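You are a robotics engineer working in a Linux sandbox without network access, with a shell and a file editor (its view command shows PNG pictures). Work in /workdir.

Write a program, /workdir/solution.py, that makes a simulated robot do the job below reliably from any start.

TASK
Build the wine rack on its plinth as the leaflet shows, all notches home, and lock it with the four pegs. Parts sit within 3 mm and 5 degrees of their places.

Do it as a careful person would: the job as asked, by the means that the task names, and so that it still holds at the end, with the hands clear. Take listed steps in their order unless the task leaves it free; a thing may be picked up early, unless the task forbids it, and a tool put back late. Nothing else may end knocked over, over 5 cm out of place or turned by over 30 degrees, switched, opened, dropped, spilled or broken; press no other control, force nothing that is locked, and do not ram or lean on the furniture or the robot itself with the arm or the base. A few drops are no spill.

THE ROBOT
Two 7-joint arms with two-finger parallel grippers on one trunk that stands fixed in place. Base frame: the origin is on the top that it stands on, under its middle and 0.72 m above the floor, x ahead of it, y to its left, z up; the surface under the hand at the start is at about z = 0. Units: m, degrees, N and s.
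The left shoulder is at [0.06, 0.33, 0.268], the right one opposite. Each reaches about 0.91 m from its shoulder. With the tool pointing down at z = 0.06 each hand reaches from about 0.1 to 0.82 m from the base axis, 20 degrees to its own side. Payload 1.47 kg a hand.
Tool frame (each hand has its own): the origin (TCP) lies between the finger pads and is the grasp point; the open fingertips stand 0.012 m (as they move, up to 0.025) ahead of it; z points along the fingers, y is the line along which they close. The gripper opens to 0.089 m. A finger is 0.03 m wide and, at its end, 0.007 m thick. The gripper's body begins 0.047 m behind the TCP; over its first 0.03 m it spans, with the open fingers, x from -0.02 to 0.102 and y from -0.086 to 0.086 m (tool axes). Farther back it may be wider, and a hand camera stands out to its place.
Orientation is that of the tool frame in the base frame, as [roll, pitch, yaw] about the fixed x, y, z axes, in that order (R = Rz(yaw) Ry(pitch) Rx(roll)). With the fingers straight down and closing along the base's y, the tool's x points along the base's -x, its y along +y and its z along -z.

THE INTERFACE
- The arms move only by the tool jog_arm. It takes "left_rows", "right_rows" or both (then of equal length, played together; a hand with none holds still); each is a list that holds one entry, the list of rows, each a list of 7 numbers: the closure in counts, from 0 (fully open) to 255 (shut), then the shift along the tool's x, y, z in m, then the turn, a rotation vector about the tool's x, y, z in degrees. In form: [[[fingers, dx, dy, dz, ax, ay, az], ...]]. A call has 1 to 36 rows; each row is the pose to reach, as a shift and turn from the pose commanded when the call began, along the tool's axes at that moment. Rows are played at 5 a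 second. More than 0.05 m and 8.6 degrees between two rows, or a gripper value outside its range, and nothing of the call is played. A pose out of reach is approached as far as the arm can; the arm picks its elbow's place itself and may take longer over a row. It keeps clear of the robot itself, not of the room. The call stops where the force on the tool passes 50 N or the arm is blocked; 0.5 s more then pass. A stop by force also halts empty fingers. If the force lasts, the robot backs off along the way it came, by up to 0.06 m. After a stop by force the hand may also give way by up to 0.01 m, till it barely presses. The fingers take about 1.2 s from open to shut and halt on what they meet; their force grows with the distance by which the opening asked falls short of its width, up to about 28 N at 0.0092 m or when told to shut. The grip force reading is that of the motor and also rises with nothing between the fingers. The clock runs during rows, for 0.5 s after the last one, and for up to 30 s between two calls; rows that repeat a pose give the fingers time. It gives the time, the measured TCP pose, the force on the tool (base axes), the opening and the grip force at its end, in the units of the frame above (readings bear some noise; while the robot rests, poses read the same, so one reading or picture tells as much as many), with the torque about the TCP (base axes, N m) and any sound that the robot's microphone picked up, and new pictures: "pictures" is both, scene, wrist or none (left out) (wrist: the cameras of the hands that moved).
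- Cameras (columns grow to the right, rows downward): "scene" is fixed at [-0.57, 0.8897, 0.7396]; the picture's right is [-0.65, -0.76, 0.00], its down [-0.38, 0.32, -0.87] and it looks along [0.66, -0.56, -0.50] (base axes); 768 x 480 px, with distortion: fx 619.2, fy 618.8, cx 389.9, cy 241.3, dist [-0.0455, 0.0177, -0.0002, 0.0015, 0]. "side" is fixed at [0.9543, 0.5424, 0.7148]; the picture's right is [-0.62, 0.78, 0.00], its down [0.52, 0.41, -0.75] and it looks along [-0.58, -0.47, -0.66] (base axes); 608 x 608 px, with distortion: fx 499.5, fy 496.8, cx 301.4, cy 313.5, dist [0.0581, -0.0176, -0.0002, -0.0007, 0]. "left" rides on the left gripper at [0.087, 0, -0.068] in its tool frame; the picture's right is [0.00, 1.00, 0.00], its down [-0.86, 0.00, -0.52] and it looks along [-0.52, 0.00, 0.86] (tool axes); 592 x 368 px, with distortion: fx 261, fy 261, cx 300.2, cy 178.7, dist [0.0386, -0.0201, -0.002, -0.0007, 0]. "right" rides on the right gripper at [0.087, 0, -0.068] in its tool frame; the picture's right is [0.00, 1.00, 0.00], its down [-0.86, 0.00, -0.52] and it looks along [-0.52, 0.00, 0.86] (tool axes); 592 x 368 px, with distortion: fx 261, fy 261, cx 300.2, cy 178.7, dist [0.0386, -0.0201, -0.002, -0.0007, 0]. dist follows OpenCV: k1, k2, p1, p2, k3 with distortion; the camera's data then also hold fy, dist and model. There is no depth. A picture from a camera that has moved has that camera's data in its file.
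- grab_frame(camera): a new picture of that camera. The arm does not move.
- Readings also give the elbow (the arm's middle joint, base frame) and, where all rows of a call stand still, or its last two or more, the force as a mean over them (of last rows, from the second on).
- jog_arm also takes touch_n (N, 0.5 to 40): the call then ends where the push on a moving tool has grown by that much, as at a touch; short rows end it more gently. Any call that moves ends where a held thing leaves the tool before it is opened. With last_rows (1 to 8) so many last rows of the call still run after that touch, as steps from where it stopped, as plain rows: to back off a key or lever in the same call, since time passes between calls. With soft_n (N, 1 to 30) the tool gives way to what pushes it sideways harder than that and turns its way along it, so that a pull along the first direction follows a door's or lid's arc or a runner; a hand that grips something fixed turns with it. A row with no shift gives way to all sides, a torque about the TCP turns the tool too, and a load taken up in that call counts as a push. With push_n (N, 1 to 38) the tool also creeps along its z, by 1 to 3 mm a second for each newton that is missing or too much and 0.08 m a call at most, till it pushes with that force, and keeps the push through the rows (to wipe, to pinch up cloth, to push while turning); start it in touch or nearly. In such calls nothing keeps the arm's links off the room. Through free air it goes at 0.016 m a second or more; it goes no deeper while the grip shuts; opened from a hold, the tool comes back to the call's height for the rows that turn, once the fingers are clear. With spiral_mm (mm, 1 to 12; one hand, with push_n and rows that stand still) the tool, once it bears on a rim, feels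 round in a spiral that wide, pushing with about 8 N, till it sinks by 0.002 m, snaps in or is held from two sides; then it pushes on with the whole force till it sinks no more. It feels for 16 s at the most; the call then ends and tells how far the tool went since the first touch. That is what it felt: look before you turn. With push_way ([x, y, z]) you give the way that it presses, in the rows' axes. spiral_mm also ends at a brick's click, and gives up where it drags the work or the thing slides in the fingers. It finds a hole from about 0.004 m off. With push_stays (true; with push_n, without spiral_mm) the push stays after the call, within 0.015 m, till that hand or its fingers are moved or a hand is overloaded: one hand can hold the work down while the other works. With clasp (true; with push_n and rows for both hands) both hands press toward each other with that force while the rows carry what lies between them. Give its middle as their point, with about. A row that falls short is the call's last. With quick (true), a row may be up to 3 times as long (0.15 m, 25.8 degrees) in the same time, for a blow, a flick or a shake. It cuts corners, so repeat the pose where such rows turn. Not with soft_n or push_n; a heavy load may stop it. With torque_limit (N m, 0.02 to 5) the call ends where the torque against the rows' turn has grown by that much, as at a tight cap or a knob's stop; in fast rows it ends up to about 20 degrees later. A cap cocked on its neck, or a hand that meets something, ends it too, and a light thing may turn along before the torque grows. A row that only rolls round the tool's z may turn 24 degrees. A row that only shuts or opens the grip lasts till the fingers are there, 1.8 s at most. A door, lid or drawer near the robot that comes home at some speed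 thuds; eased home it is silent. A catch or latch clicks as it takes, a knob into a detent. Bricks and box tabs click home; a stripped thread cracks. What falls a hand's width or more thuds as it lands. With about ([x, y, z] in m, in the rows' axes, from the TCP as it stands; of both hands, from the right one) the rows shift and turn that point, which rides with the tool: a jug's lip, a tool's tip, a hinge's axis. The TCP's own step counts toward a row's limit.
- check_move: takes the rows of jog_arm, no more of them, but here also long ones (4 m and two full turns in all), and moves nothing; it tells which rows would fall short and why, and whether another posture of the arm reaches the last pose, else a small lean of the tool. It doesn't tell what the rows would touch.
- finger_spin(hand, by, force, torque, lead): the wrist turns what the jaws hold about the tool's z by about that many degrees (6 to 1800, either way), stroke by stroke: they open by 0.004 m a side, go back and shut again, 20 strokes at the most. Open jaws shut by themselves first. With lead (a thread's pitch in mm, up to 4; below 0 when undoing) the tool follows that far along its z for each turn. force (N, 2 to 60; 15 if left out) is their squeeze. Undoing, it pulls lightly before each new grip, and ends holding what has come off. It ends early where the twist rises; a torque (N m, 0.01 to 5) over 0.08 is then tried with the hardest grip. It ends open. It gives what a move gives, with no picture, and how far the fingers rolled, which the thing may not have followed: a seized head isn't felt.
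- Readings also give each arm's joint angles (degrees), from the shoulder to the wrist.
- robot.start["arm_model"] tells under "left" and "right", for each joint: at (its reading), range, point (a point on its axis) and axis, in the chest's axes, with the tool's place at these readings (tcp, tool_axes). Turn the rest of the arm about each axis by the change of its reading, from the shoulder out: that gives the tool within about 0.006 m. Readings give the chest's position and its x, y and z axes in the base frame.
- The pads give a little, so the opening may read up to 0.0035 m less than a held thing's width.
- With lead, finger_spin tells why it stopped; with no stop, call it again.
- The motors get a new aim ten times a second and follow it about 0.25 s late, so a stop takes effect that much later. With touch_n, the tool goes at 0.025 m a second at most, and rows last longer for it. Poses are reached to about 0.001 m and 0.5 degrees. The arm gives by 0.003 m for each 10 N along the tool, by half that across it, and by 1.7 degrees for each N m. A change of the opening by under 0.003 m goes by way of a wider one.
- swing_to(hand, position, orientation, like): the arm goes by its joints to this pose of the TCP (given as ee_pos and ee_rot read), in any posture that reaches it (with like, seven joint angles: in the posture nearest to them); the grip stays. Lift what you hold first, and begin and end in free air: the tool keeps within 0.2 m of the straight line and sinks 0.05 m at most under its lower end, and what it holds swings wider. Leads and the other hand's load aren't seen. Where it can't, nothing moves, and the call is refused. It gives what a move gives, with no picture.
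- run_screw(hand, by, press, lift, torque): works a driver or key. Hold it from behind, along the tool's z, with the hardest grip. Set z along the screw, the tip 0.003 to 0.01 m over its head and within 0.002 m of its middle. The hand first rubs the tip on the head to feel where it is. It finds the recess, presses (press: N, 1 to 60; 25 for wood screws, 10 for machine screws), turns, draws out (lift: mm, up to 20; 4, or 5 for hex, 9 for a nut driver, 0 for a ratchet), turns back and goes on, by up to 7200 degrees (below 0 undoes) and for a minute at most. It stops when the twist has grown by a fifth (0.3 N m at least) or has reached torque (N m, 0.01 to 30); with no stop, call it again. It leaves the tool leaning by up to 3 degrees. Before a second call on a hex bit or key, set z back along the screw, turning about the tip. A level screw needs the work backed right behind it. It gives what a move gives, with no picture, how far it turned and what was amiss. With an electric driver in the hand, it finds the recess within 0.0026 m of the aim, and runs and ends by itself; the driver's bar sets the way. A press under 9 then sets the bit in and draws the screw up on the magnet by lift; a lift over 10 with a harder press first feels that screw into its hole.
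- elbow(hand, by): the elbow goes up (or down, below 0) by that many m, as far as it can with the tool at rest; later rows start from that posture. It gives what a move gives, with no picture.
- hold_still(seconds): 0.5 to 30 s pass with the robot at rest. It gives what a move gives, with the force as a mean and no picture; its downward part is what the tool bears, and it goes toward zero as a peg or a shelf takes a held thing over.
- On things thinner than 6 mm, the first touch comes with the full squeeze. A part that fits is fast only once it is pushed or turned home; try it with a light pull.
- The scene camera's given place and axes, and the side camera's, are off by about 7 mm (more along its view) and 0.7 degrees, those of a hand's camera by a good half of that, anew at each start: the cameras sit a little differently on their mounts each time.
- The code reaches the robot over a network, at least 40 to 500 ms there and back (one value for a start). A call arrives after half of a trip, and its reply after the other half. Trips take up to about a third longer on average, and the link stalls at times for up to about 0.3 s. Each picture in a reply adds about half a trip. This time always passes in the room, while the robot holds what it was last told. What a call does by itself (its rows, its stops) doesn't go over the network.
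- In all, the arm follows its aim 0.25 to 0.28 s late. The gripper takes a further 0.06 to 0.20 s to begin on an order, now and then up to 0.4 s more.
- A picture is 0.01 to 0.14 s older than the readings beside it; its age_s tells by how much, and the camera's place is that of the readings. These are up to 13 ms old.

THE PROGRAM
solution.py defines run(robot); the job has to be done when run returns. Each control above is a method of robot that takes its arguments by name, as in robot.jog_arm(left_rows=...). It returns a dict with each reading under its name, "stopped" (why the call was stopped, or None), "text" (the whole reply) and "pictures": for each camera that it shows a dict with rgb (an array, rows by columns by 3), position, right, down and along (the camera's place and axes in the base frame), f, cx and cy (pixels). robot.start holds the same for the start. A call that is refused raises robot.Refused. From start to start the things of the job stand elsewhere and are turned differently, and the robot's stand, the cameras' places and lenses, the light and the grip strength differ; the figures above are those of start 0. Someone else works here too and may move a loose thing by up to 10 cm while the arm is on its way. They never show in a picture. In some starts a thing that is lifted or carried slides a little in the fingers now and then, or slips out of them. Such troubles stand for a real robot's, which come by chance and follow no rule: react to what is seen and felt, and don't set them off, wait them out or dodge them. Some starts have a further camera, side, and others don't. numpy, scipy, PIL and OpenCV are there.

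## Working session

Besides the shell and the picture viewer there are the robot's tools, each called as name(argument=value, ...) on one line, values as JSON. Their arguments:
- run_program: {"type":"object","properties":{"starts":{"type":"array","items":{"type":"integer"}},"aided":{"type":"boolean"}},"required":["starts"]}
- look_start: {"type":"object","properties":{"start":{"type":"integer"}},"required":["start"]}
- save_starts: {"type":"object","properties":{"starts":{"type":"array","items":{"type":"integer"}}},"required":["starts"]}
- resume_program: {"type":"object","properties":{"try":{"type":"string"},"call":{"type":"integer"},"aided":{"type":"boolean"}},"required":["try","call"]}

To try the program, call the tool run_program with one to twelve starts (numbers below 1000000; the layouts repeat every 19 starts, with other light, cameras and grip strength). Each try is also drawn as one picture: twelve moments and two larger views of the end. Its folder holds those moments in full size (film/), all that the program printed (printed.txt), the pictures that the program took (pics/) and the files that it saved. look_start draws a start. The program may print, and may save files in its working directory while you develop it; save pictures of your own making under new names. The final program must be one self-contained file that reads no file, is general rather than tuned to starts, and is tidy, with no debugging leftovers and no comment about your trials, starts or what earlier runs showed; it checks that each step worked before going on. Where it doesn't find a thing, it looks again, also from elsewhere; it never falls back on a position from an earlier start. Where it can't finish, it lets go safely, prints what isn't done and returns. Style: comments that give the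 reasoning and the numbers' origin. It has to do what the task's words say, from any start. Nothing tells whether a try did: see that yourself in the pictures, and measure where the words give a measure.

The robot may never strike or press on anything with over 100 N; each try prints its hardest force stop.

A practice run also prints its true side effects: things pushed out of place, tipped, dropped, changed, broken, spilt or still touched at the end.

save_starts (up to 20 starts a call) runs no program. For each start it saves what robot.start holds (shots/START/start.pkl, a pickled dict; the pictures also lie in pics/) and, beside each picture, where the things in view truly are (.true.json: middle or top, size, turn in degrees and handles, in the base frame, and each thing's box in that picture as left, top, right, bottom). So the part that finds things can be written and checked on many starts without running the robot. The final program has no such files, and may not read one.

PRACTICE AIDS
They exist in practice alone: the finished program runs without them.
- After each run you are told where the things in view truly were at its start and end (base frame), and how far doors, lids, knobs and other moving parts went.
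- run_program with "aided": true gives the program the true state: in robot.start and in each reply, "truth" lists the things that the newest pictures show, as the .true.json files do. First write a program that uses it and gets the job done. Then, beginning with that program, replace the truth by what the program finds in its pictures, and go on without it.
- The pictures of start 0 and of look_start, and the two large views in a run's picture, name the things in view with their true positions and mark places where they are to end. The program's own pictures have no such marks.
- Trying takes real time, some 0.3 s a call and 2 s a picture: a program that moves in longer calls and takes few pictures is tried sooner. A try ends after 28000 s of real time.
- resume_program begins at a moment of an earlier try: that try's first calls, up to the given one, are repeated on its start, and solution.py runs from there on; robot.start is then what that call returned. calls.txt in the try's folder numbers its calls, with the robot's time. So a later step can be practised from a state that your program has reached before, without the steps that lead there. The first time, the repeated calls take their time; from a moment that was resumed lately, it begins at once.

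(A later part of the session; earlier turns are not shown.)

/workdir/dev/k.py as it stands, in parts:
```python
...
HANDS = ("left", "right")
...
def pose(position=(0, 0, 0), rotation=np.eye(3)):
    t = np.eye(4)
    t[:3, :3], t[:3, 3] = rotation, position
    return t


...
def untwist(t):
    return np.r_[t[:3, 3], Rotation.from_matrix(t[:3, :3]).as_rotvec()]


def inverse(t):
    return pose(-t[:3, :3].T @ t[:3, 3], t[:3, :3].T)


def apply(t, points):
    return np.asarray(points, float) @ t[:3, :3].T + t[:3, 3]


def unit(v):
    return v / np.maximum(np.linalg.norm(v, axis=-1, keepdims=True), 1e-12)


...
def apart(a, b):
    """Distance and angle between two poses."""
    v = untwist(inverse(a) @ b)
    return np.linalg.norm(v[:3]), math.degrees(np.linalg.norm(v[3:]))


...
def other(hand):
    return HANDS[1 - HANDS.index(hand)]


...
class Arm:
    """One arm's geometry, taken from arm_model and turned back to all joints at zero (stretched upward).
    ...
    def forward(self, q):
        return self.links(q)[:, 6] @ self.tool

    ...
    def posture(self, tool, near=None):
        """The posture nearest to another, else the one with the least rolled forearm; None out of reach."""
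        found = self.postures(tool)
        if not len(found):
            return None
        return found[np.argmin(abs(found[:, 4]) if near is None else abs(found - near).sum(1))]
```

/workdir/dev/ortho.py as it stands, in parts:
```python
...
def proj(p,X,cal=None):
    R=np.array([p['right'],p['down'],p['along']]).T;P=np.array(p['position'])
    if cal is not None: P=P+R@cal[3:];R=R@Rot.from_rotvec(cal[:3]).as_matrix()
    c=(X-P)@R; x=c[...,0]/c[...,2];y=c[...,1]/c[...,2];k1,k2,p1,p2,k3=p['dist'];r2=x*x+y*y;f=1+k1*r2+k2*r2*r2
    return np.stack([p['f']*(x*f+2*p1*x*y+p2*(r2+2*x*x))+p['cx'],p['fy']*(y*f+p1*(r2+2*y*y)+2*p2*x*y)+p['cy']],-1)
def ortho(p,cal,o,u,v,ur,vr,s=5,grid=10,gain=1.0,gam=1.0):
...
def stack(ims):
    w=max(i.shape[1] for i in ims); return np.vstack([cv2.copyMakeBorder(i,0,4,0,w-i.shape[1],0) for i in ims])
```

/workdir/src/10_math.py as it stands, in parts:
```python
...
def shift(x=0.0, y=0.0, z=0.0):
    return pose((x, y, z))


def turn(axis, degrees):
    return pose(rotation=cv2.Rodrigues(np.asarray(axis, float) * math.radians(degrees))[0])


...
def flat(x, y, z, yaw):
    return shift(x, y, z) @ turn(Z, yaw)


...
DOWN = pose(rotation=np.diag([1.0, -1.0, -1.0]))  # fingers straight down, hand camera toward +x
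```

View /workdir/v/a.png

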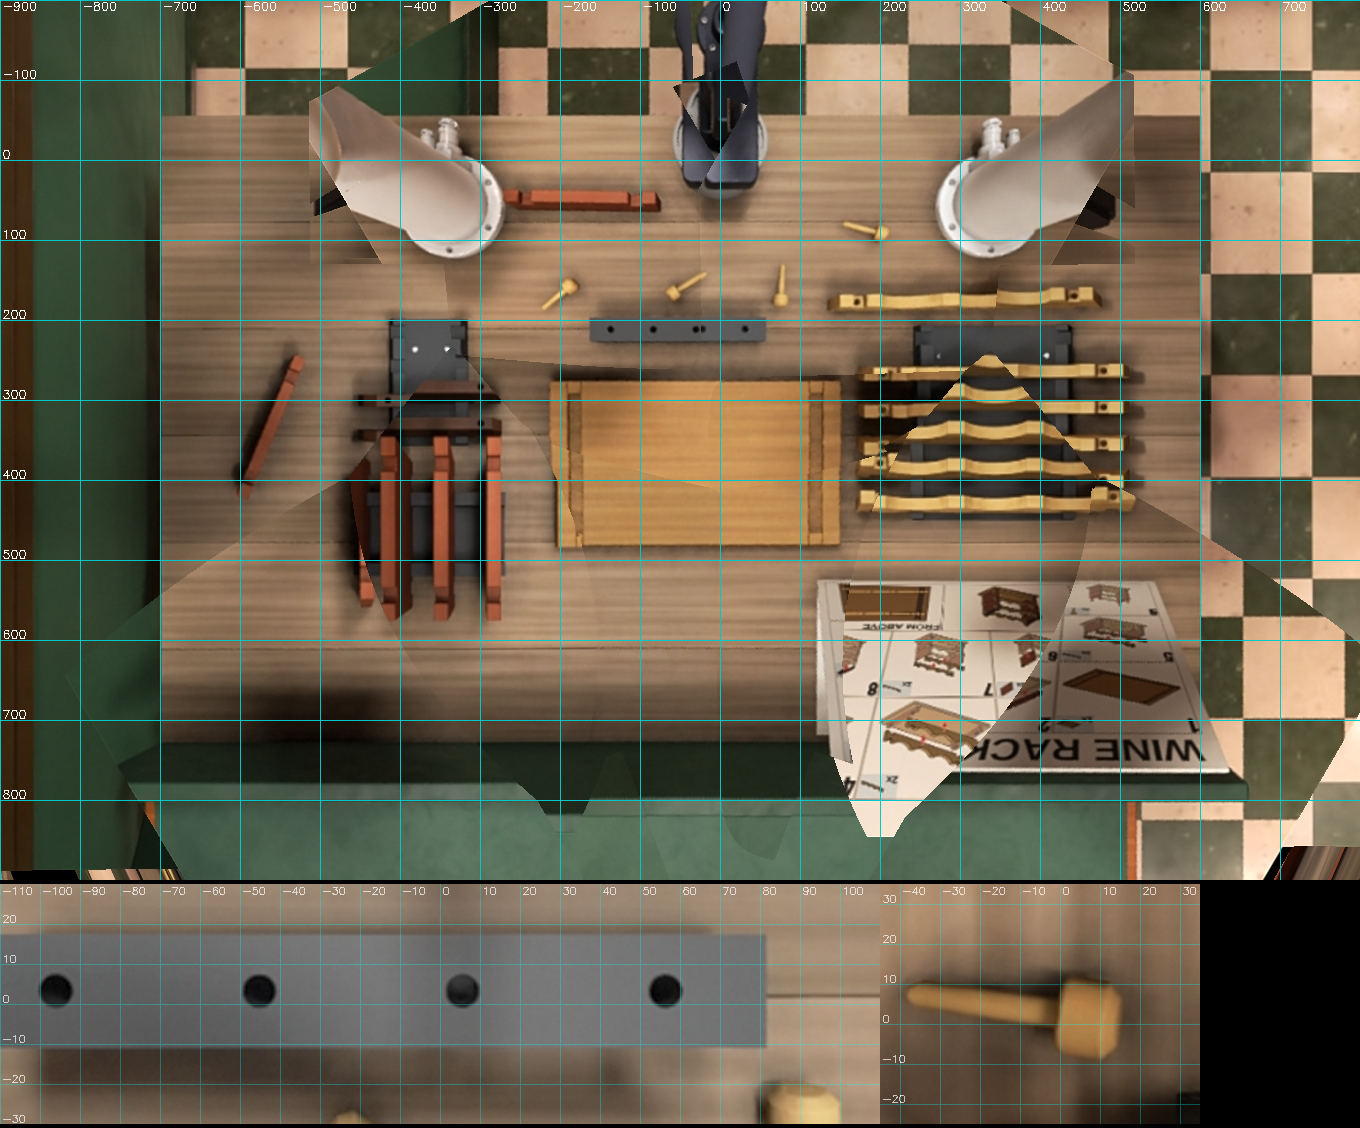

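```bash
cd /workdir
python3 - <<'E'
import sys;sys.path.insert(0,'dev')
from ortho import *
L=pickle.load(open('runs/004_start0/log.pkl','rb'));C=pickle.load(open('dev/cal0.pkl','rb'))
P={l[0][0]+'_'+l[3]:l[2] for l in L};r,l=C['right'],C['left']
st=[pickle.load(open(f'shots/{s}/start.pkl','rb'))['pictures'] for s in range(19)]
# mast in the plane y=0, leaflet end in plane y=0.122, partition in plane x=0.727, wall in plane y=-0.75
a=ortho(st[0]['scene'],None,[0,0,0],[1,0,0],[0,0,1],(-300,150),(-20,620),s=0.8,grid=50,gam=0.7)
b=ortho(st[13]['side'],None,[0,0,0],[1,0,0],[0,0,1],(-400,150),(-20,1260),s=0.4,grid=100,gam=0.7)
c=ortho(P['r_surv1'],r,[0,0.122,0],[1,0,0],[0,0,1],(500,780),(-20,300),s=1.6,grid=20)
d=ortho(P['r_surv4'],r,[0.727,0,0],[0,1,0],[0,0,1],(-800,-400),(-20,220),s=1.3,grid=20)
e=ortho(P['l_grip0'],l,[0,-0.75,0],[1,0,0],[0,0,1],(0,500),(-20,500),s=0.6,grid=50)
f=ortho(P['r_surv2'],r,[0,-0.75,0],[1,0,0],[0,0,1],(300,800),(-20,500),s=0.6,grid=50)
def hs(ims):
    h=max(i.shape[0] for i in ims); return np.hstack([cv2.copyMakeBorder(i,0,h-i.shape[0],0,4,0) for i in ims])
cv2.imwrite('v/a.png',stack([hs([a,b,c]),hs([d,e,f])]))
E
```

```text
(no output)
```

View /workdir/v/a.png

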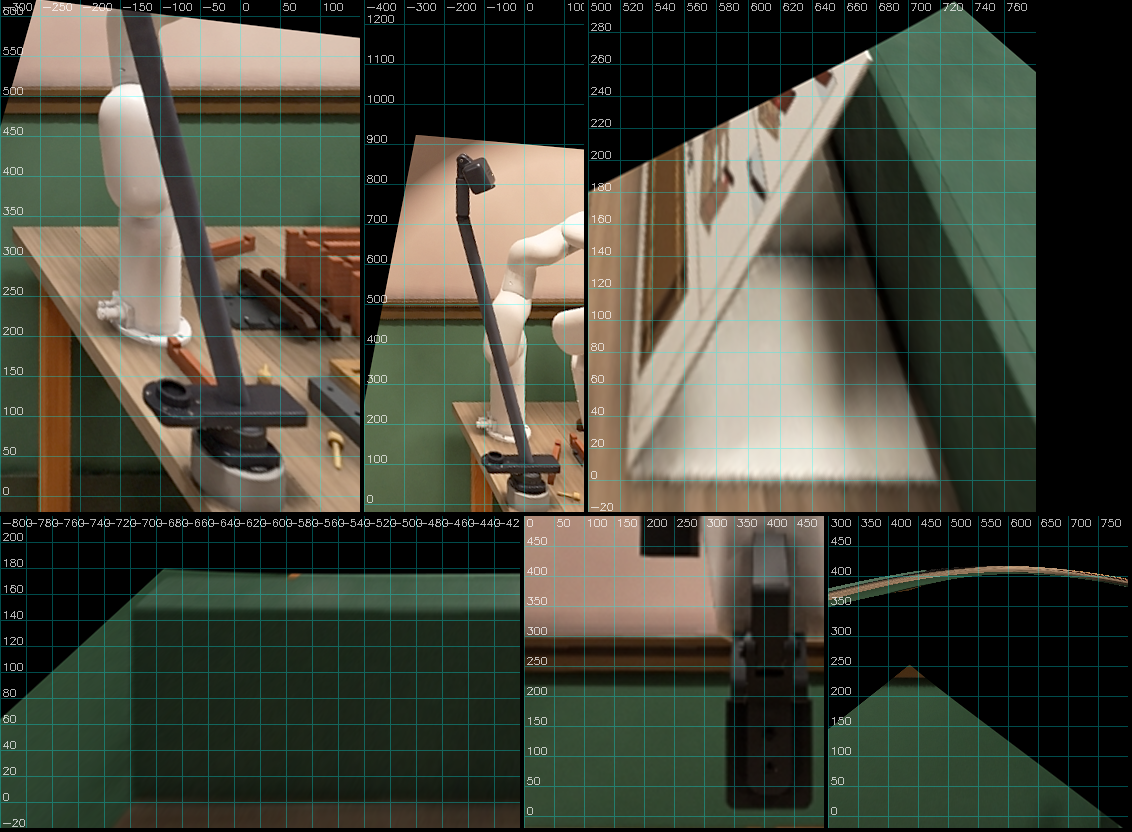

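```bash
cd /workdir; cat > src/30_shapes.py <<'E'


# ---------------------------------------------------------------- the things
# All sizes were measured in rectified close-ups from the hand cameras. A wooden part has x along it, y across
# its thickness and z up, with the origin in the middle of its lower side.

THICK = 0.014
NOTCH_WIDTH, NOTCH_DEPTH = 0.0146, 0.010
RAIL_SPAN, SIDE_SPAN = 0.148, 0.065  # from the middle to the notches, on a rail and on the short parts
PLINTH_TOP, GROOVE_FLOOR = 0.021, 0.014
HOLDER_FLOOR = 0.006
PEG_SHAFT, PEG_HEAD, PEG_RADIUS = 0.040, 0.014, 0.009


def line_marks(a, b, face, other_face, step):
    """Marks along a straight edge: rows of point, direction and the normals of the two faces that meet there."""
    a, b = np.array(a, float), np.array(b, float)
    count = max(2, round(np.linalg.norm(b - a) / step))
    return [np.r_[a + (b - a) * (i + 0.7) / (count + 0.4), unit(b - a), face, other_face] for i in range(count)]


def prism_marks(outline, y0, y1, step):
    """Marks on the edges of an outline in x and z (counter-clockwise) that is drawn out from y0 to y1."""
    corners = np.array([(x, 0.0, z) for x, z in outline])
    normals = np.cross(Y, unit(np.roll(corners, -1, 0) - corners))
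    marks = []
    for a, b, normal, before in zip(corners, np.roll(corners, -1, 0), normals, np.roll(normals, 1, 0)):
        marks += line_marks(a + y0 * Y, b + y0 * Y, normal, -Y, step)
        marks += line_marks(a + y1 * Y, b + y1 * Y, normal, Y, step)
        if normal @ before < 0.9:  # a real corner, not a facet of a curve
            marks += line_marks(a + y0 * Y, a + y1 * Y, normal, before, min(step, (y1 - y0) / 3))
    return marks


def box_marks(box, step):
    x0, x1, y0, y1, z0, z1 = box
    return prism_marks([(x0, z0), (x1, z0), (x1, z1), (x0, z1)], y0, y1, step)


def hole_marks(x, y, z, radius=0.004):
    outward = [np.array([math.cos(a), math.sin(a), 0]) for a in np.arange(8) * np.pi / 4]
    return [np.r_[np.array([x, y, z]) + radius * d, np.cross(Z, d), Z, -d] for d in outward]


class Shape:
    """A kind of thing: its colour, marks on its edges for the cameras, and boxes that fill it."""

    def __init__(self, name, colour, marks, boxes):
        self.name, self.colour, self.marks = name, colour, np.array(marks)
        self.boxes = np.array(boxes, float).reshape(-1, 3, 2)
        self.low, self.high = self.boxes[..., 0].min(0), self.boxes[..., 1].max(0)
        self.middle = (self.low + self.high) / 2

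    def marks_from(self, eye):
        return self.marks[(((eye - self.marks[:, :3])[:, None] * self.marks[:, 6:].reshape(-1, 2, 3)).sum(2) > 0).any(1)]

    def distance(self, points):
        """Distance of points in the shape's own frame from it, below zero inside."""
        over = np.maximum(self.boxes[..., 0] - points[..., None, :], points[..., None, :] - self.boxes[..., 1])
        return (np.linalg.norm(np.maximum(over, 0), axis=-1) + np.minimum(over.max(-1), 0)).min(-1)

    def balls(self):
        """Balls (x, y, z, radius) that stand for the part while it is carried."""
        xs = np.linspace(self.low[0] + 0.006, self.high[0] - 0.006, round(self.high[0] / 0.009))
        zs = np.linspace(0.006, self.high[2] - 0.006, round(self.high[2] / 0.02) + 1)
        points = np.array([(x, 0, z) for x in xs for z in zs])
        points = points[self.distance(points) < 0]
        return np.c_[points, np.full(len(points), THICK / 2)]


class Peg(Shape):
    """Round about z, with the origin under the head and the tip toward -z."""

    def __init__(self):
        self.outline = np.array([(0.0024, -0.039), (0.0036, -0.030), (0.0036, 0.0), (PEG_RADIUS, 0.0),
                                 (PEG_RADIUS, 0.0115), (0.0065, PEG_HEAD)])
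        super().__init__("peg", "yellow", [], [(-0.003, 0.003, -0.003, 0.003, -PEG_SHAFT, 0),
                                               (-0.0075, 0.0075, -0.0075, 0.0075, 0, PEG_HEAD)])

    def marks_from(self, eye):
        """A round thing's outline moves with the eye: two lines along shaft and head, and the rims."""
        toward = unit(eye * (1, 1, 0))
        side, marks = np.cross(Z, toward), []
        for (r0, z0), (r1, z1) in self.outline[:5].reshape(-1, 2)[[[0, 1], [1, 2], [3, 4]]]:
            for s in (side, -side):
                marks += line_marks(r0 * s + z0 * Z, r1 * s + z1 * Z, toward, unit(s - 0.5 * toward), 0.003)
        for (radius, z), end in ((self.outline[3], -Z), (self.outline[5], Z), ((0.002, -PEG_SHAFT), -Z)):
            for angle in np.radians((-50, -25, 0, 25, 50) if radius > 0.005 else (-20, 0, 20)):
                d = (toward * math.cos(angle) + side * math.sin(angle)) * (-1 if (eye - z * Z) @ end > 0 else 1)
                marks.append(np.r_[radius * d + z * Z, np.cross(Z, d), end, d])
        return np.array(marks)

    def balls(self):
        return np.array([(0, 0, 0.007, 0.009)] + [(0, 0, z, 0.0037) for z in np.linspace(-0.036, -0.004, 6)])


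def wooden_part(name, colour, half, height, span, below, above, bevel=False, scallops=(), holes=False):
    """A board of the kit, from its half length and height and what is cut into it."""
    a, b = span - NOTCH_WIDTH / 2, span + NOTCH_WIDTH / 2
    lower = [(a, 0), (a, NOTCH_DEPTH), (b, NOTCH_DEPTH), (b, 0)] if below else []
    upper = [(b, height), (b, height - NOTCH_DEPTH), (a, height - NOTCH_DEPTH), (a, height)] if above else []
    end = [(half, 0), (half, height - 0.010), (half - 0.011, height)] if bevel else [(half, 0), (half, height)]
    right = lower + end + upper
    radius, rim = 0.0424, 0.036  # a scallop is 72 mm wide and 20 mm deep
    arcs = [(c + x, height - 0.020 + radius - math.sqrt(radius ** 2 - x * x))
            for c in scallops for x in np.linspace(rim, -rim, 7)]
    marks = prism_marks(right + arcs + [(-x, z) for x, z in right[::-1]], -THICK / 2, THICK / 2, 0.008)
    web = (NOTCH_DEPTH * below, height - NOTCH_DEPTH * above)
    pieces = [(-a, a, 0, height - 0.020 * bool(scallops))]
    for s in (-1, 1):
        pieces += [(*sorted((s * a, s * b)), *web), (*sorted((s * b, s * half)), 0, height - 0.005 * bevel)]
        if scallops:
            pieces += [(*sorted((s * x0, s * x1)), 0, z) for x0, x1, z in
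                       ((0.036, 0.054, height), (0.025, 0.065, 0.032), (0.126, a, height), (0.115, a, 0.032))]
        if holes:
            marks += hole_marks(s * span, 0, web[1])
    return Shape(name, colour, marks, [(x0, x1, -THICK / 2, THICK / 2, z0, z1) for x0, x1, z0, z1 in pieces])


def plinth_shape():
    """x runs along the rails. The grooves are 15 x 181 mm."""
    marks = box_marks((-0.178, 0.178, -0.104, 0.104, 0, PLINTH_TOP), 0.012)
    boxes = [(-0.178, 0.178, -0.104, 0.104, 0, GROOVE_FLOOR), (-0.1404, 0.1404, -0.104, 0.104, 0, PLINTH_TOP)]
    for s in (-1, 1):
        boxes += [(*sorted((s * 0.1556, s * 0.178)), -0.104, 0.104, 0, PLINTH_TOP),
                  (-0.178, 0.178, *sorted((s * 0.0906, s * 0.104)), 0, PLINTH_TOP)]
        for t in (-1, 1):
            x, y = s * RAIL_SPAN, t * 0.0906
            marks += line_marks((x - 0.0076, y, PLINTH_TOP), (x + 0.0076, y, PLINTH_TOP), Z, -t * Y, 0.005)
    return Shape("plinth", "yellow", marks, boxes)


def leaflet_shape():
    """A 423 x 305 mm board that leans back (toward +y) at 60 degrees from its lower edge, on a foot."""
    up = np.array([0, 0.5, 0.866])
    face, half, top = np.cross(X, up), 0.2115 * X, 0.305 * up
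    marks = line_marks(-half, half, face, -up, 0.02) + line_marks(top - half, top + half, face, up, 0.02)
    marks += line_marks(half, top + half, face, X, 0.02) + line_marks(-half, top - half, face, -X, 0.02)
    boxes = [(-0.212, 0.212, z * 0.577, 0.192 - 0.13 * z, z, z + 0.0102) for z in np.arange(26) * 0.0102]
    return Shape("leaflet", "white", marks, boxes)


def bench_shape():
    """The table (1.30 x 0.78 m) with the wall at its +x end and the 0.15 m partition along its +y side.

    Behind the partition there is another table, whose things are lower than it."""
    marks = line_marks((-0.65, -0.391, 0), (0.65, -0.391, 0), Z, -Y, 0.04)
    marks += line_marks((-0.65, 0.391, 0), (0.65, 0.391, 0), Z, Y, 0.04)
    marks += line_marks((-0.65, -0.391, 0), (-0.65, 0.391, 0), Z, -X, 0.04)
    marks += line_marks((0.65, -0.391, 0), (0.65, 0.391, 0), Z, X, 0.04)
    return Shape("bench", "table", marks, [(-0.65, 0.65, -0.391, 0.391, -0.2, 0), (-0.65, 0.66, 0.391, 0.41, 0, 0.15),
                                           (0.68, 1.0, -2, 2, -0.2, 2), (-0.65, 0.66, 0.41, 1.0, -0.2, 0.0)])


def holder_shape(name, slots, pitch, lug_at, lug_top):
    """A plate with two rows of lugs (16 mm wide, at y = +-lug_at) between which parts stand."""
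    half, side = (slots - 1) * pitch / 2 + 0.019, lug_at + 0.008
    boxes = [(-half, half, -side, side, 0, HOLDER_FLOOR)]
    walls = [-half] + [(i - (slots - 1) / 2) * pitch + s * 0.0082 for i in range(slots) for s in (-1, 1)] + [half]
    boxes += [(x0, x1, y - 0.008, y + 0.008, HOLDER_FLOOR, lug_top)
              for x0, x1 in zip(walls[::2], walls[1::2]) for y in (-lug_at, lug_at)]
    marks = box_marks(boxes[0], 0.015) + [m for b in boxes[1:] for m in box_marks(b, 0.02) if m[2] > lug_top - 1e-6]
    return Shape(name, "grey", marks, boxes)


RUNNER = wooden_part("runner", "red", 0.090, 0.030, SIDE_SPAN, False, True)
PANEL = wooden_part("side panel", "red", 0.090, 0.106, SIDE_SPAN, True, True)
BAR = wooden_part("top bar", "brown", 0.090, 0.034, SIDE_SPAN, True, False, bevel=True, holes=True)
RAIL = wooden_part("rail", "yellow", 0.172, 0.044, RAIL_SPAN, True, True, scallops=(0.09, 0, -0.09), holes=True)
PEG, PLINTH, LEAFLET, BENCH = Peg(), plinth_shape(), leaflet_shape(), bench_shape()
BLOCK = Shape("peg block", "grey", box_marks((-0.1, 0.1, -0.014, 0.014, 0, 0.032), 0.012),
              [(-0.1, 0.1, -0.014, 0.014, 0, 0.032)])
HOLDERS = (holder_shape("rail holder", 6, 0.042, 0.090, 0.016), holder_shape("bar holder", 4, 0.042, 0.042, 0.014),
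           holder_shape("panel holder", 4, 0.052, 0.044, 0.022))
LAYERS = (RUNNER, RAIL, PANEL, RAIL, PANEL, RAIL, BAR)  # steps 2 to 8 of the leaflet, two parts each


class Body:
    """One thing in the room. `on_rack` is its pose in the plinth's frame once it is built in."""

    def __init__(self, shape, where):
        self.shape, self.pose, self.on_rack = shape, where, None

    @property
    def middle(self):
        return apply(self.pose, self.shape.middle)

    def distance(self, points):
        return self.shape.distance(apply(inverse(self.pose), points))

    def __str__(self):
        return "%s at (%.3f, %.3f, %.3f)" % (self.shape.name, *self.middle)
E
cat > src/40_motion.py <<'E'


# ---------------------------------------------------------------- the robot's own shape, as balls (x, y, z, radius)

OPEN = 0.0888
# The camera mast between the arms: foot, bracket and the pole that leans backward.
MAST = np.array([(0, 0, z, 0.062) for z in (0, 0.04)] + [(x, 0, 0.10, 0.042) for x in np.arange(-0.1, 0.07, 0.03)]
                + [(-0.26 * (z - 0.12), 0, z, 0.03) for z in np.arange(0.14, 0.8, 0.035)])


def tip_ahead(gap):
    """How far the fingertips stand ahead of the TCP: each swings on a 55 mm link, upright at an 18 mm gap."""
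    return math.sqrt(0.055 ** 2 - (gap / 2 - 0.009) ** 2) - 0.0299


def counts_for(gap):
    return float(np.clip(255 * (1 - gap / 0.089), 0, 255))


def finger_boxes(gap):
    """Pads (7 mm thick), their backs (13 mm) and the knuckles, in the tool's frame."""
    tip, g = tip_ahead(gap), gap / 2
    sizes = ((0.016, g, g + 0.007, tip - 0.040, tip), (0.010, g, g + 0.013, tip - 0.040, tip - 0.011),
             (0.015, g + 0.002, g + 0.018, tip - 0.070, tip - 0.037), (0.009, g + 0.01, g + 0.036, tip - 0.07, tip - 0.046))
    return np.array([[(-x, x), sorted((s * y0, s * y1)), (z0, z1)] for x, y0, y1, z0, z1 in sizes for s in (-1, 1)])


def hand_balls(gap):
    tip, g = tip_ahead(gap), gap / 2
    balls = [(0.092, 0, -0.083, 0.024), (0.06, 0, -0.105, 0.014), (-0.045, 0, -0.09, 0.023), (-0.045, 0, -0.11, 0.023)]
    for s in (-1, 1):
        balls += [(x, s * (g + 0.0035), tip - back, 0.0035) for x in (-0.012, -0.004, 0.004, 0.012)
                  for back in (0.0035, 0.011, 0.02, 0.03)]
        balls += [(x, s * (g + 0.007), tip - back, 0.0065) for x in (-0.004, 0.004) for back in (0.016, 0.026, 0.036)]
        balls += [(x, s * (g + 0.010), tip - back, 0.010) for x in (-0.006, 0.006) for back in (0.047, 0.06)]
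        balls += [(0, s * (g + 0.026), tip - 0.058, 0.011), (0, s * (0.042 + 0.6 * g), -0.045, 0.018)]
        balls += [(x, s * y, -0.062, 0.018) for x in (-0.013, 0.013) for y in (0.013, 0.039)]
        balls += [(0, s * 0.021, z, 0.037) for z in (-0.095, -0.135)]
    return np.array(balls)


def arm_balls(arm):
    """Balls on the links at zero, and the link of each. The joint housings bulge sideways by up to 0.11 m."""
    shoulder, elbow, wrist = arm.points[[1, 3, 5]]
    rows = [(0, shoulder, 0, 0.055, 0, 0.058), (1, shoulder, 0, 0.055, 0.07, 0.053), (1, shoulder, 0, 0.035, 0.13, 0.053),
            (1, shoulder, 0, 0, 0.185, 0.050), (2, shoulder, 0.015, 0, 0.24, 0.050), (2, elbow, 0, 0.05, 0, 0.052),
            (3, elbow, -0.045, 0.045, 0.045, 0.052), (3, elbow, -0.0775, 0.02, 0.10, 0.052),
            (4, wrist, 0, 0, -0.18, 0.046), (4, wrist, 0, 0, -0.125, 0.046), (4, wrist, 0, 0.035, -0.065, 0.045),
            (4, wrist, 0, 0.045, 0, 0.046), (5, wrist, -0.04, 0, 0, 0.046), (5, wrist, -0.076, 0, -0.01, 0.047),
            (5, wrist, -0.076, 0, 0.04, 0.045), (5, wrist, -0.076, 0, 0.085, 0.05)]
    balls = [(link, *(origin + (x, y, z)), r) for link, origin, x, side, z, r in rows for y in {-side, 0, side}]
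    return np.array(balls)[:, 1:], np.array(balls)[:, 0].astype(int)


def column_balls(arm):
    """The column under a shoulder, with its flange and the plugs behind it."""
    x, y, _ = arm.shoulder
    return np.array([(x, y, z, 0.052) for z in np.arange(0.02, 0.24, 0.035)] + [(x - 0.07, y, 0.02, 0.03)]
                    + [(x + 0.052 * math.cos(a), y + 0.052 * math.sin(a), 0, 0.013) for a in np.arange(0, 6.2, 0.35)])


def between_balls(centres, radii, balls):
    """Least gap of each set of balls (n, m, 3) from fixed balls."""
    square = (centres ** 2).sum(-1)[..., None] + (balls[:, :3] ** 2).sum(-1) - 2 * centres @ balls[:, :3].T
    return (np.sqrt(np.maximum(square, 0)) - radii[:, None] - balls[:, 3]).min((1, 2))


class Trouble(Exception):
    """A step did not work; the text says what was seen or felt."""


class Mover:
    """Moves the arms through a room of known bodies without touching them."""

    ROOM = 0.022  # kept free on the way: the balls' fit, the bodies' places and the arm's lag are each good to 7 mm

    def __init__(self, robot):
        self.robot, self.last = robot, robot.start
        chest = pose(robot.start["chest position"], np.round(robot.start["chest axes"]).T)
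        self.arms = {h: Arm(robot.start["arm_model"][h], chest) for h in HANDS}
        self.arm_balls = {h: arm_balls(self.arms[h]) for h in HANDS}
        self.fixed = np.vstack([MAST] + [column_balls(arm) for arm in self.arms.values()])
        self.aim = {h: self.tool(h) for h in HANDS}  # the commanded pose, from which rows are counted
        self.counts = {h: counts_for(self.gap(h)) for h in HANDS}
        self.held = {h: None for h in HANDS}  # (body, its pose in the tool's frame)
        self.bodies = []
        self.random = np.random.default_rng(0)

    # ---- readings

    def tool(self, hand):
        rotation = Rotation.from_euler("xyz", self.last[hand + "_ee_rot"], degrees=True).as_matrix()
        return pose(self.last[hand + "_ee_pos"], rotation)

    def joints(self, hand):
        return np.array(self.last[hand + "_joint angles"], float)

    def gap(self, hand):
        return float(self.last[hand + "_finger_gap"])

    def force(self, hand):
        return np.array(self.last[hand + "_wrist_force"], float)

    # ---- clearance

    def balls(self, hand, postures, gap=None, load=None):
        """Centres (n, m, 3) and radii of an arm's balls, with the hand and its load; and how many are the arm's."""
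        links = self.arms[hand].links(postures)
        on_arm, link = self.arm_balls[hand]
        on_tool = hand_balls(self.gap(hand) if gap is None else gap)
        if load is not None:
            carried = load[0].shape.balls()
            on_tool = np.vstack([on_tool, np.c_[apply(load[1], carried[:, :3]), carried[:, 3]]])
        tools = links[:, 6] @ self.arms[hand].tool
        centres = [np.einsum("nmij,mj->nmi", links[:, link, :3, :3], on_arm[:, :3]) + links[:, link, :3, 3],
                   on_tool[:, :3] @ tools[:, :3, :3].transpose(0, 2, 1) + tools[:, None, :3, 3]]
        return np.concatenate(centres, 1), np.r_[on_arm[:, 3], on_tool[:, 3]], len(on_arm)

    def balls_now(self, hand):
        centres, radii, _ = self.balls(hand, self.joints(hand), load=self.held[hand])
        return np.c_[centres[0], radii]

    def clearance(self, hand, postures, gap=None, load=None, skip=(), bodies=None, idle=False):
        """For each posture the least gap to the bodies, the robot's fixed parts and, with `idle`, the other arm.

        Gaps over 40 mm all count as 40 mm."""
        centres, radii, on_arm = self.balls(hand, postures, gap, load)
        link = self.arm_balls[hand][1]
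        least = np.full(len(centres), 0.04)
        for body in self.bodies if bodies is None else bodies:
            if body in skip or any(h and body is h[0] for h in (load, *self.held.values())):
                continue
            local = apply(inverse(body.pose), centres)
            near = np.maximum(body.shape.low - local, local - body.shape.high).max(-1) < radii + 0.04
            if near.any():
                which, ball = np.nonzero(near)
                np.minimum.at(least, which, body.shape.distance(local[near]) - radii[ball])
        outer = np.r_[link >= 2, np.ones(len(radii) - on_arm, bool)]
        least = np.minimum(least, between_balls(centres[:, outer], radii[outer], self.fixed))
        for own in np.flatnonzero(link <= 1):  # the hand and its load against the arm's own shoulder and upper arm
            gaps = np.linalg.norm(centres[:, on_arm:] - centres[:, own, None], axis=-1) - radii[on_arm:] - radii[own]
            least = np.minimum(least, gaps.min(1))
        if idle:  # 15 mm more, since the robot refuses a way that its own check finds too near
            least = np.minimum(least, between_balls(centres, radii, self.balls_now(other(hand))) - 0.015)
        return least

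    # ---- ways by the joints

    @staticmethod
    def steps(a, b):
        """Postures from a to b, about 20 mm apart at the hand."""
        count = int(abs(b - a) @ (0.6, 0.6, 0.5, 0.5, 0.3, 0.3, 0.2) / 1.5) + 2
        return np.linspace(a, b, count)

    def route(self, hand, start, goal, load=None, idle=False, avoid=None):
        """Postures by which to get from one to another with straight joint moves, or None.

        The direct way is tried first, then ways over raised, drawn-in postures, then over random ones."""
        def gaps(postures):
            found = self.clearance(hand, postures, load=load, idle=idle)
            if avoid is not None:
                found = np.minimum(found, between_balls(*self.balls(hand, postures, load=load)[:2], avoid) - 0.015)
            return found

        ends = gaps(np.array([start, goal]))
        nodes = [start, goal]
        floors = [min(self.ROOM, end - 0.002) for end in ends]  # a tight end may be left, but not made tighter
        known = {}

        def free(i, j):
            if (i, j) not in known:
                way = self.steps(nodes[i], nodes[j])
                along = np.minimum(np.arange(len(way)) / 5, 1)
                need = np.minimum(floors[i] + (self.ROOM - floors[i]) * along, floors[j] + (self.ROOM - floors[j]) * along[::-1])
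                known[i, j] = known[j, i] = all((gaps(way[k::4]) >= need[k::4]).all() for k in (2, 0, 1, 3) if k < len(way))
            return known[i, j]

        for attempt in range(4):
            if attempt:
                extra = []
                for share, (lean, bend) in itertools.product((0, 0.5, 1), ((-5, 85), (-25, 115), (-45, 135), (10, 60))):
                    q = start + (goal - start) * share
                    extra.append([q[0], lean, 0, bend, q[4] * (attempt == 1), 180 - lean - bend, q[6]])
                if attempt > 1:
                    extra = np.array(extra * 2) + self.random.normal(size=(24, 7)) * (25, 12, 0, 12, 10, 20, 50)
                extra = np.clip(extra, self.arms[hand].limits[:, 0] + 8, self.arms[hand].limits[:, 1] - 8)
                extra = extra[gaps(extra) >= self.ROOM]
                nodes += list(extra)
                floors += [self.ROOM] * len(extra)
            for _ in range(40):
                path = self._shortest(np.array(nodes), known)
                if path is None:
                    break
                if all(free(i, j) for i, j in zip(path, path[1:])):
                    return [nodes[i] for i in path]
        return None

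    @staticmethod
    def _shortest(nodes, known):
        """The shortest chain from node 0 to node 1 over links that are not known to be blocked."""
        cost = np.linalg.norm((nodes[:, None] - nodes) * (1, 1, 1, 1, 0.5, 0.5, 0.3), axis=-1) + 15
        for (i, j), free in known.items():
            if not free:
                cost[i, j] = np.inf
        total, before = np.r_[0, np.full(len(nodes) - 1, np.inf)], np.zeros(len(nodes), int)
        for _ in range(5):
            reach = total[:, None] + cost
            better = reach.min(0) < total
            total[better], before[better] = reach.min(0)[better], reach.argmin(0)[better]
        if not np.isfinite(total[1]):
            return None
        path = [1]
        while path[-1]:
            path.append(before[path[-1]])
        return path[::-1]

    def make_way(self, hand, postures, load=None, sight=None):
        """Moves the other arm off the given postures of this one, and off the balls `sight`, if it is near them."""
        idle = other(hand)
        centres, radii, _ = self.balls(hand, postures, load=load)
        big = radii > 0.006
        swept = np.c_[centres[:, big].reshape(-1, 3), np.tile(radii[big], len(centres))]
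        swept = swept[np.unique(np.round(swept / 0.025), axis=0, return_index=True)[1]]  # one ball to a 25 mm cell
        if sight is not None:
            swept = np.vstack([swept, sight])

        def room(q):
            return between_balls(*self.balls(idle, q, load=self.held[idle])[:2], swept)

        now = self.joints(idle)
        if room(now)[0] > 0.06:
            return
        rests = np.array([(q1, lean, 0, bend, 0, 180 - lean - bend, np.clip(now[6], -100, 100))
                          for q1 in range(-110, 111, 20) for lean, bend in ((-40, 125), (-20, 110), (-55, 120), (-25, 75))], float)
        rests = rests[self.clearance(idle, rests, load=self.held[idle]) > 0.03]
        for rest in rests[np.argsort(abs(rests - now).sum(1) / 3000 - np.minimum(room(rests), 0.16))][:6]:
            way = self.route(idle, now, rest, self.held[idle], idle=True)
            if way is not None:
                self.follow(idle, way)
                return

    def go(self, hand, goal, then=(), sight=None):
        """Takes an arm to a posture; the other arm first makes way for that and for the postures in `then`."""
        way = self.route(hand, self.joints(hand), goal, self.held[hand])
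        if way is not None:
            postures = np.vstack([self.steps(a, b)[::2] for a, b in zip(way, way[1:])] + [goal, *then])
            self.make_way(hand, postures, self.held[hand], sight)
            if between_balls(*self.balls(hand, postures, load=self.held[hand])[:2], self.balls_now(other(hand))).min() < 0.03:
                way = self.route(hand, self.joints(hand), goal, self.held[hand], idle=True)
        if way is None:
            raise Trouble("no free way for the %s arm" % hand)
        self.follow(hand, way)

    def follow(self, hand, way):
        for a, b in zip(way, way[1:]):
            self._swing(hand, a, b)

    def _swing(self, hand, a, b):
        """One straight joint move, halved until the tool's arc is well inside what swing_to allows."""
        if abs(a - b).max() < 0.3:
            return
        tools = self.arms[hand].forward(np.linspace(a, b, 9))
        arc = tools[:, :3, 3]
        bulge = np.linalg.norm(arc - np.linspace(arc[0], arc[-1], 9), axis=1).max()
        if bulge > 0.12 or arc[:, 2].min() < arc[[0, -1], 2].min() - 0.03:
            self._swing(hand, a, (a + b) / 2)
            self._swing(hand, (a + b) / 2, b)
            return
        angles = Rotation.from_matrix(tools[-1, :3, :3]).as_euler("xyz", degrees=True)
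        try:
            self.last = self.robot.swing_to(hand=hand, position=arc[-1].tolist(), orientation=angles.tolist(), like=b.tolist())
        except self.robot.Refused as refusal:
            raise Trouble("the %s arm's swing was refused: %s" % (hand, refusal))
        self._arrived(hand, tools[-1])
        if self.last["stopped"]:
            raise Trouble("the %s arm's swing stopped: %s" % (hand, self.last["stopped"]))

    # ---- straight moves of the tool

    def line_postures(self, hand, tools, near=None):
        """Postures that follow tool poses without a jump, or None."""
        out = []
        for tool in tools:
            q = self.arms[hand].posture(tool, out[-1] if out else near)
            if q is None or (out and abs(q - out[-1]).max() > 45):
                return None
            out.append(q)
        return np.array(out)

    def _arrived(self, hand, aim):
        distance, angle = apart(aim, self.tool(hand))
        lost = self.last["stopped"] or distance > 0.015 or angle > 5
        self.aim[hand] = self.tool(hand) if lost else aim

    def line(self, hand, target=None, gap=None, pace=0.03, rest=0, **options):
        """Moves the tool straight to a pose, `pace` metres to a row; returns why the call stopped, or None."""
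        target = self.aim[hand] if target is None else target
        if gap is not None:
            self.counts[hand] = counts_for(gap)
        v = untwist(inverse(self.aim[hand]) @ target)
        v[3:] = np.degrees(v[3:])
        count = min(36 - rest, max(1, math.ceil(max(np.linalg.norm(v[:3]) / pace, np.linalg.norm(v[3:]) / 6))))
        rows = [[self.counts[hand], *(v * min(i, count) / count).tolist()] for i in range(1, count + rest + 1)]
        self.last = self.robot.jog_arm(**{hand + "_rows": [rows]}, **options)
        self._arrived(hand, target)
        return self.last["stopped"]
E
cat > dev/build.sh <<'E'
#!/bin/bash
# build.sh extra.py -> solution.py = src/*.py + extra ; dev/k.py = src only
cd /workdir; cat src/[0-8]*.py > dev/k.py; cat dev/k.py "$@" > solution.py
E
chmod +x dev/build.sh; dev/build.sh; cat > dev/draw.py <<'E'
import cv2,numpy as np
from ortho import proj
def draw_balls(im,p,balls,cal=None,col=(0,255,255),s=1):
    for b in balls:
        d=(b[:3]-p['position'])@p['along']
        if d>0.05:
            q=proj(p,b[:3],cal)
            if abs(q).max()<3000: cv2.circle(im,tuple(int(v) for v in q*s),int(s*b[3]*p['f']/d),col,1)
E
python3 - <<'E'
import sys,pickle,time,types;sys.path.insert(0,'dev')
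from k import *
from draw import *
ims=[]
for s,c in((16,'scene'),(3,'side')):
    st=pickle.load(open(f'shots/{s}/start.pkl','rb'));m=Mover(types.SimpleNamespace(start=st))
    p=st['pictures'][c];im=p['rgb'][...,::-1].copy()
    if s==16: im=cv2.resize(im,None,fx=2,fy=2)
    for h in HANDS: draw_balls(im,p,m.balls_now(h),s=2 if s==16 else 1)
    draw_balls(im,p,m.fixed,col=(255,0,0),s=2 if s==16 else 1); ims.append(im[:608,:850])
cv2.imwrite('v/a.png',np.hstack(ims))
print([(s.name,len(s.marks),len(s.boxes),len(s.balls())) for s in (RUNNER,PANEL,BAR,RAIL,PEG)], RAIL.marks[:2], PEG.marks_from(np.array([.1,0,.02])).shape)
E
```

```text
Traceback (most recent call last):
  File "<stdin>", line 9, in <module>
  File "/workdir/dev/k.py", line 478, in balls_now
    centres, radii, _ = self.balls(hand, self.joints(hand), load=self.held[hand])
                        ~~~~~~~~~~^^^^^^^^^^^^^^^^^^^^^^^^^^^^^^^^^^^^^^^^^^^^^^^
  File "/workdir/dev/k.py", line 475, in balls
    return np.concatenate(centres, 1), np.r_[on_arm[:, 3], on_tool[:, 3]], len(on_arm)
           ~~~~~~~~~~~~~~^^^^^^^^^^^^
ValueError: all the input array dimensions except for the concatenation axis must match exactly, but along dimension 0, the array at index 0 has size 32 and the array at index 1 has size 1
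```

View /workdir/v/a.png

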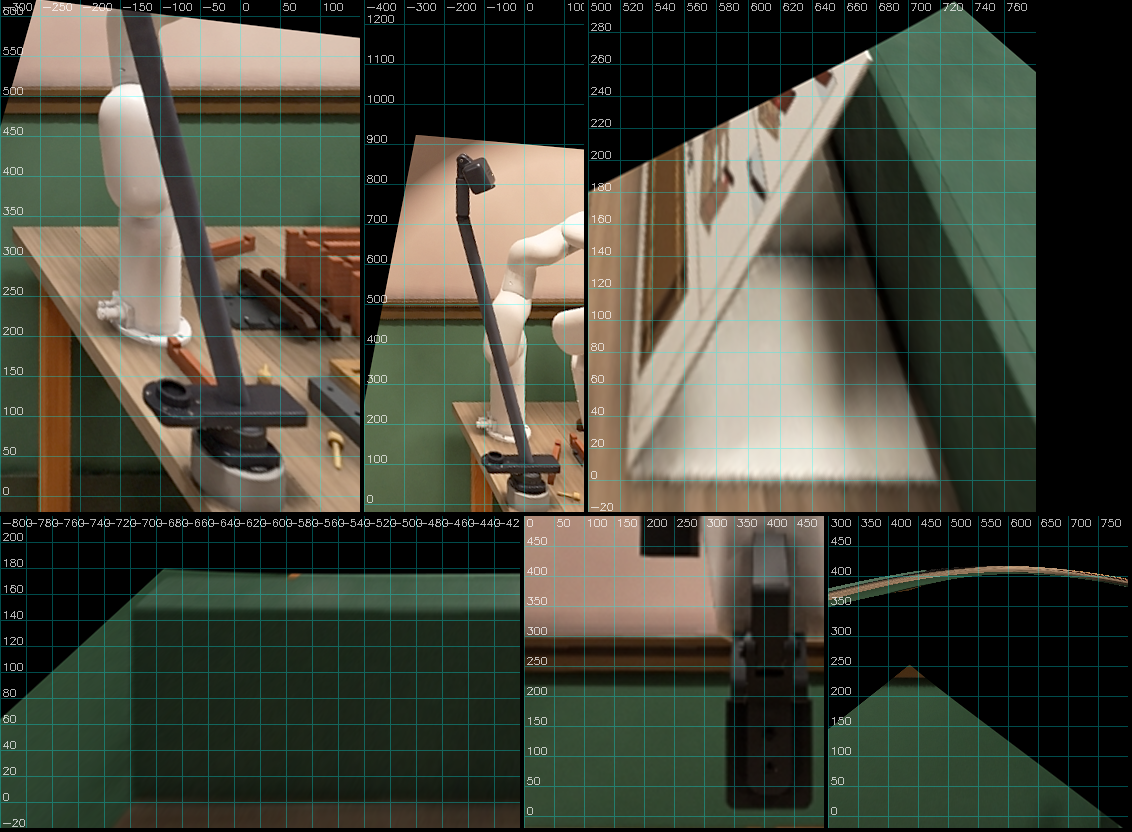

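```bash
cd /workdir; python3 - <<'E'
s=open('src/40_motion.py').read()
s=s.replace('''links[:, link, :3, :3], on_arm[:, :3]) + links[:, link, :3, 3],''','''links[:, link, :3, :3], on_arm[:, :3]) + links[..., :3, 3][:, link],''')
open('src/40_motion.py','w').write(s)
E
dev/build.sh; rm v/a.png; python3 - <<'E'
import sys,pickle,time,types;sys.path.insert(0,'dev')
from k import *
from draw import *
ims=[]
for s,c in((16,'scene'),(3,'side')):
    st=pickle.load(open(f'shots/{s}/start.pkl','rb'));m=Mover(types.SimpleNamespace(start=st))
    p=st['pictures'][c];im=p['rgb'][...,::-1].copy()
    if s==16: im=cv2.resize(im,None,fx=2,fy=2)
    for h in HANDS: draw_balls(im,p,m.balls_now(h),s=2 if s==16 else 1)
    draw_balls(im,p,m.fixed,col=(255,0,0),s=2 if s==16 else 1); ims.append(im[:608,:850])
cv2.imwrite('v/a.png',np.hstack(ims))
print([(s.name,len(s.marks),len(s.boxes),len(s.balls())) for s in (RUNNER,PANEL,BAR,RAIL,PEG)], RAIL.marks[:2].round(3), PEG.marks_from(np.array([.1,0,.02])).shape)
E
```

```text
[('runner', 156, 5, 28), ('side panel', 232, 5, 56), ('top bar', 178, 5, 28), ('rail', 340, 13, 42), ('peg', 0, 2, 7)] [[ 0.141 -0.007  0.003  0.     0.     1.     1.     0.     0.    -0.
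  -1.    -0.   ]
 [ 0.141 -0.007  0.007  0.     0.     1.     1.     0.     0.    -0.
  -1.    -0.   ]] (47, 12)
```

View /workdir/v/a.png

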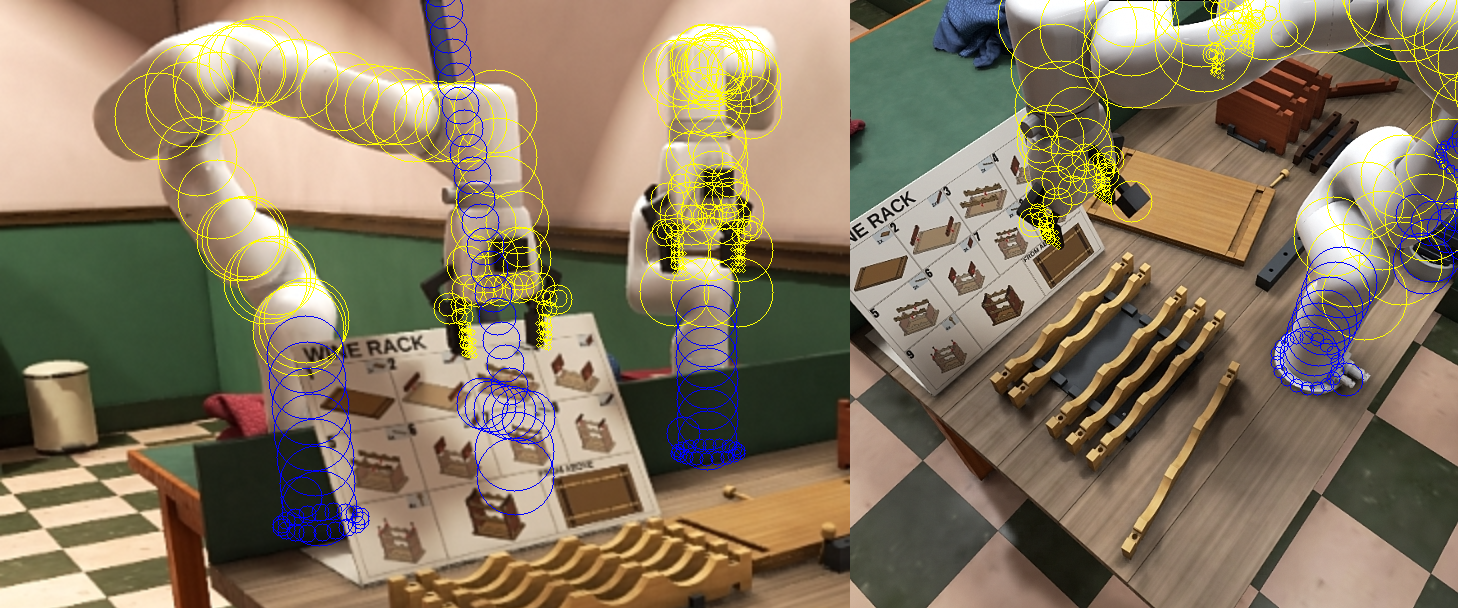

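```bash
cd /workdir; python3 - <<'E'
s=open('src/40_motion.py').read()
a=s.index('def arm_balls');b=s.index('def column_balls')
s=s[:a]+'''def arm_balls(arm):
    """Balls on the links at zero, and the link of each. The joint housings bulge to one side by up to 0.13 m."""
    shoulder, elbow, wrist = arm.points[[1, 3, 5]]
    rows = [(0, shoulder, 0, (0.01, -0.07), 0, 0.058), (1, shoulder, 0, (0, -0.072), 0.065, 0.053),
            (1, shoulder, 0, (0, -0.06), 0.125, 0.053), (1, shoulder, 0, (0,), 0.185, 0.050),
            (2, shoulder, 0.015, (0,), 0.24, 0.050), (2, elbow, 0, (0.01, -0.04, -0.08), 0, 0.052),
            (3, elbow, -0.045, (0, -0.07), 0.045, 0.052), (3, elbow, -0.0775, (0, -0.04), 0.095, 0.052),
            (4, wrist, 0, (0,), -0.18, 0.046), (4, wrist, 0, (0.01,), -0.125, 0.046), (4, wrist, 0, (0.035,), -0.065, 0.047),
            (4, wrist, 0, (0, 0.05), 0, 0.047), (5, wrist, -0.04, (0,), 0, 0.046), (5, wrist, -0.076, (0,), -0.01, 0.05),
            (5, wrist, -0.076, (0,), 0.04, 0.045), (5, wrist, -0.076, (0,), 0.085, 0.05)]
    balls = np.array([(link, *(origin + (x, y, z)), r) for link, origin, x, ys, z, r in rows for y in ys])
    return balls[:, 1:], balls[:, 0].astype(int)


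'''+s[b:]
open('src/40_motion.py','w').write(s)
E
cat > dev/x_survey.py <<'E'

import pickle,time,json
MOUNT=pose((0.0867,-0.0001,-0.0679),np.array([[0,1,0],[-0.856,0,-0.517],[-0.517,0,0.856]]).T)
def run(robot):
    m=Mover(robot); log=[]; t0=time.time()
    def snap(h,tag):
        o=robot.grab_frame(camera=h)
        log.append((h,{k:v for k,v in m.last.items() if k not in('pictures','truth','arm_model')},o['pictures'][h],tag))
    def view(h,cam,yaws,tilt,tag):
        for yaw in yaws:
            T=turn(Z,yaw)@DOWN@turn(Y,31.1-tilt); T[:3,3]=np.array(cam)-(T@MOUNT)[:3,3]
            q=m.arms[h].posture(T)
            if q is None or m.clearance(h,q)[0]<0.025: continue
            sight=np.array([(cam[0],cam[1],z,r) for z,r in((0.4,0.1),(0.25,0.2))])
            try: m.go(h,q,sight=sight)
            except Trouble as e: print('TROUBLE',tag,e); continue
            print(tag,h,yaw,m.joints(h).round(),np.round(m.joints(h)-q),m.last['clock']); snap(h,tag); return
        print('no view',h,tag)
    up=[max(0.03,0.38-m.tool(h)[2,3]) for h in HANDS]
    for h,u in zip(HANDS,up): m.line(h,shift(0,0,u)@m.aim[h],pace=0.04)
    ext=[max(0.485,(s*m.balls_now(h)[:,1]+m.balls_now(h)[:,3]).max()+0.005) for h,s in zip(HANDS,(1,-1))]
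    m.bodies=[Body(Shape('unseen',None,[],[(0.16,2,-2,2,-1,0.29),(-2,2,ext[0],2,-1,2),(-2,2,-2,-ext[1],-1,2)]),np.eye(4))]
    for h,s in zip(HANDS,(1,-1)):
        view(h,(0.50,s*0.28,0.52),[s*y for y in(-90,-70,-110)],22,'a')
        view(h,(0.58,s*0.05,0.52),[s*y for y in(0,-20,20)],0,'b')
        view(h,(0.30,s*0.02,0.55),[s*y for y in(-130,-110,-150)],0,'c')
    tr=[t for f in('scene','side') for t in json.load(open(f'/workdir/shots/{int(__import__("os").getcwd().split("start")[-1])%19}/pics/000_{f}.true.json'))['things']]
    p=np.array([t['centre'] for t in tr if t['name']=='side panel']).mean(0); famB=[t['yaw'] for t in tr if t['name']=='side panel'][0]!=0
    T=flat(p[0],p[1],0,180*famB)@shift(-0.469,0.365,0)
    bench=Body(BENCH,T@flat(0.336,-0.05,0,-90))
    m.bodies=[bench,Body(LEAFLET,T@flat(0.526,0.3335,0,-90)),Body(Shape('unseen',None,[],[(-0.65,0.65,-0.39,0.39,0,0.13)]),bench.pose)]
    cells=[apply(bench.pose,(x,y,0)) for x in(-0.45,0,0.42) for y in(-0.2,0.15)]
    for h,s in zip(HANDS[::-1],(-1,1)):
        for k,c in enumerate(cells):
            d=[np.linalg.norm((c-m.arms[g].shoulder)[:2]) for g in (h,other(h))]
            if d[0]>d[1]: continue
            v=(c-m.arms[h].shoulder)*(1,1,0); az=math.degrees(math.atan2(v[1],v[0]))
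            c=m.arms[h].shoulder*(1,1,0)+unit(v)*np.clip(d[0],0.30,0.64)+(0,0,0.45)
            view(h,c,[az+o for o in ((60,-60,0,110,-110) if k%2 else (-60,60,0,-110,110))],0,f'g{k}')
    pickle.dump(log,open('log.pkl','wb')); print('real',time.time()-t0)
E
dev/build.sh dev/x_survey.py
```

```text
(no output)
```

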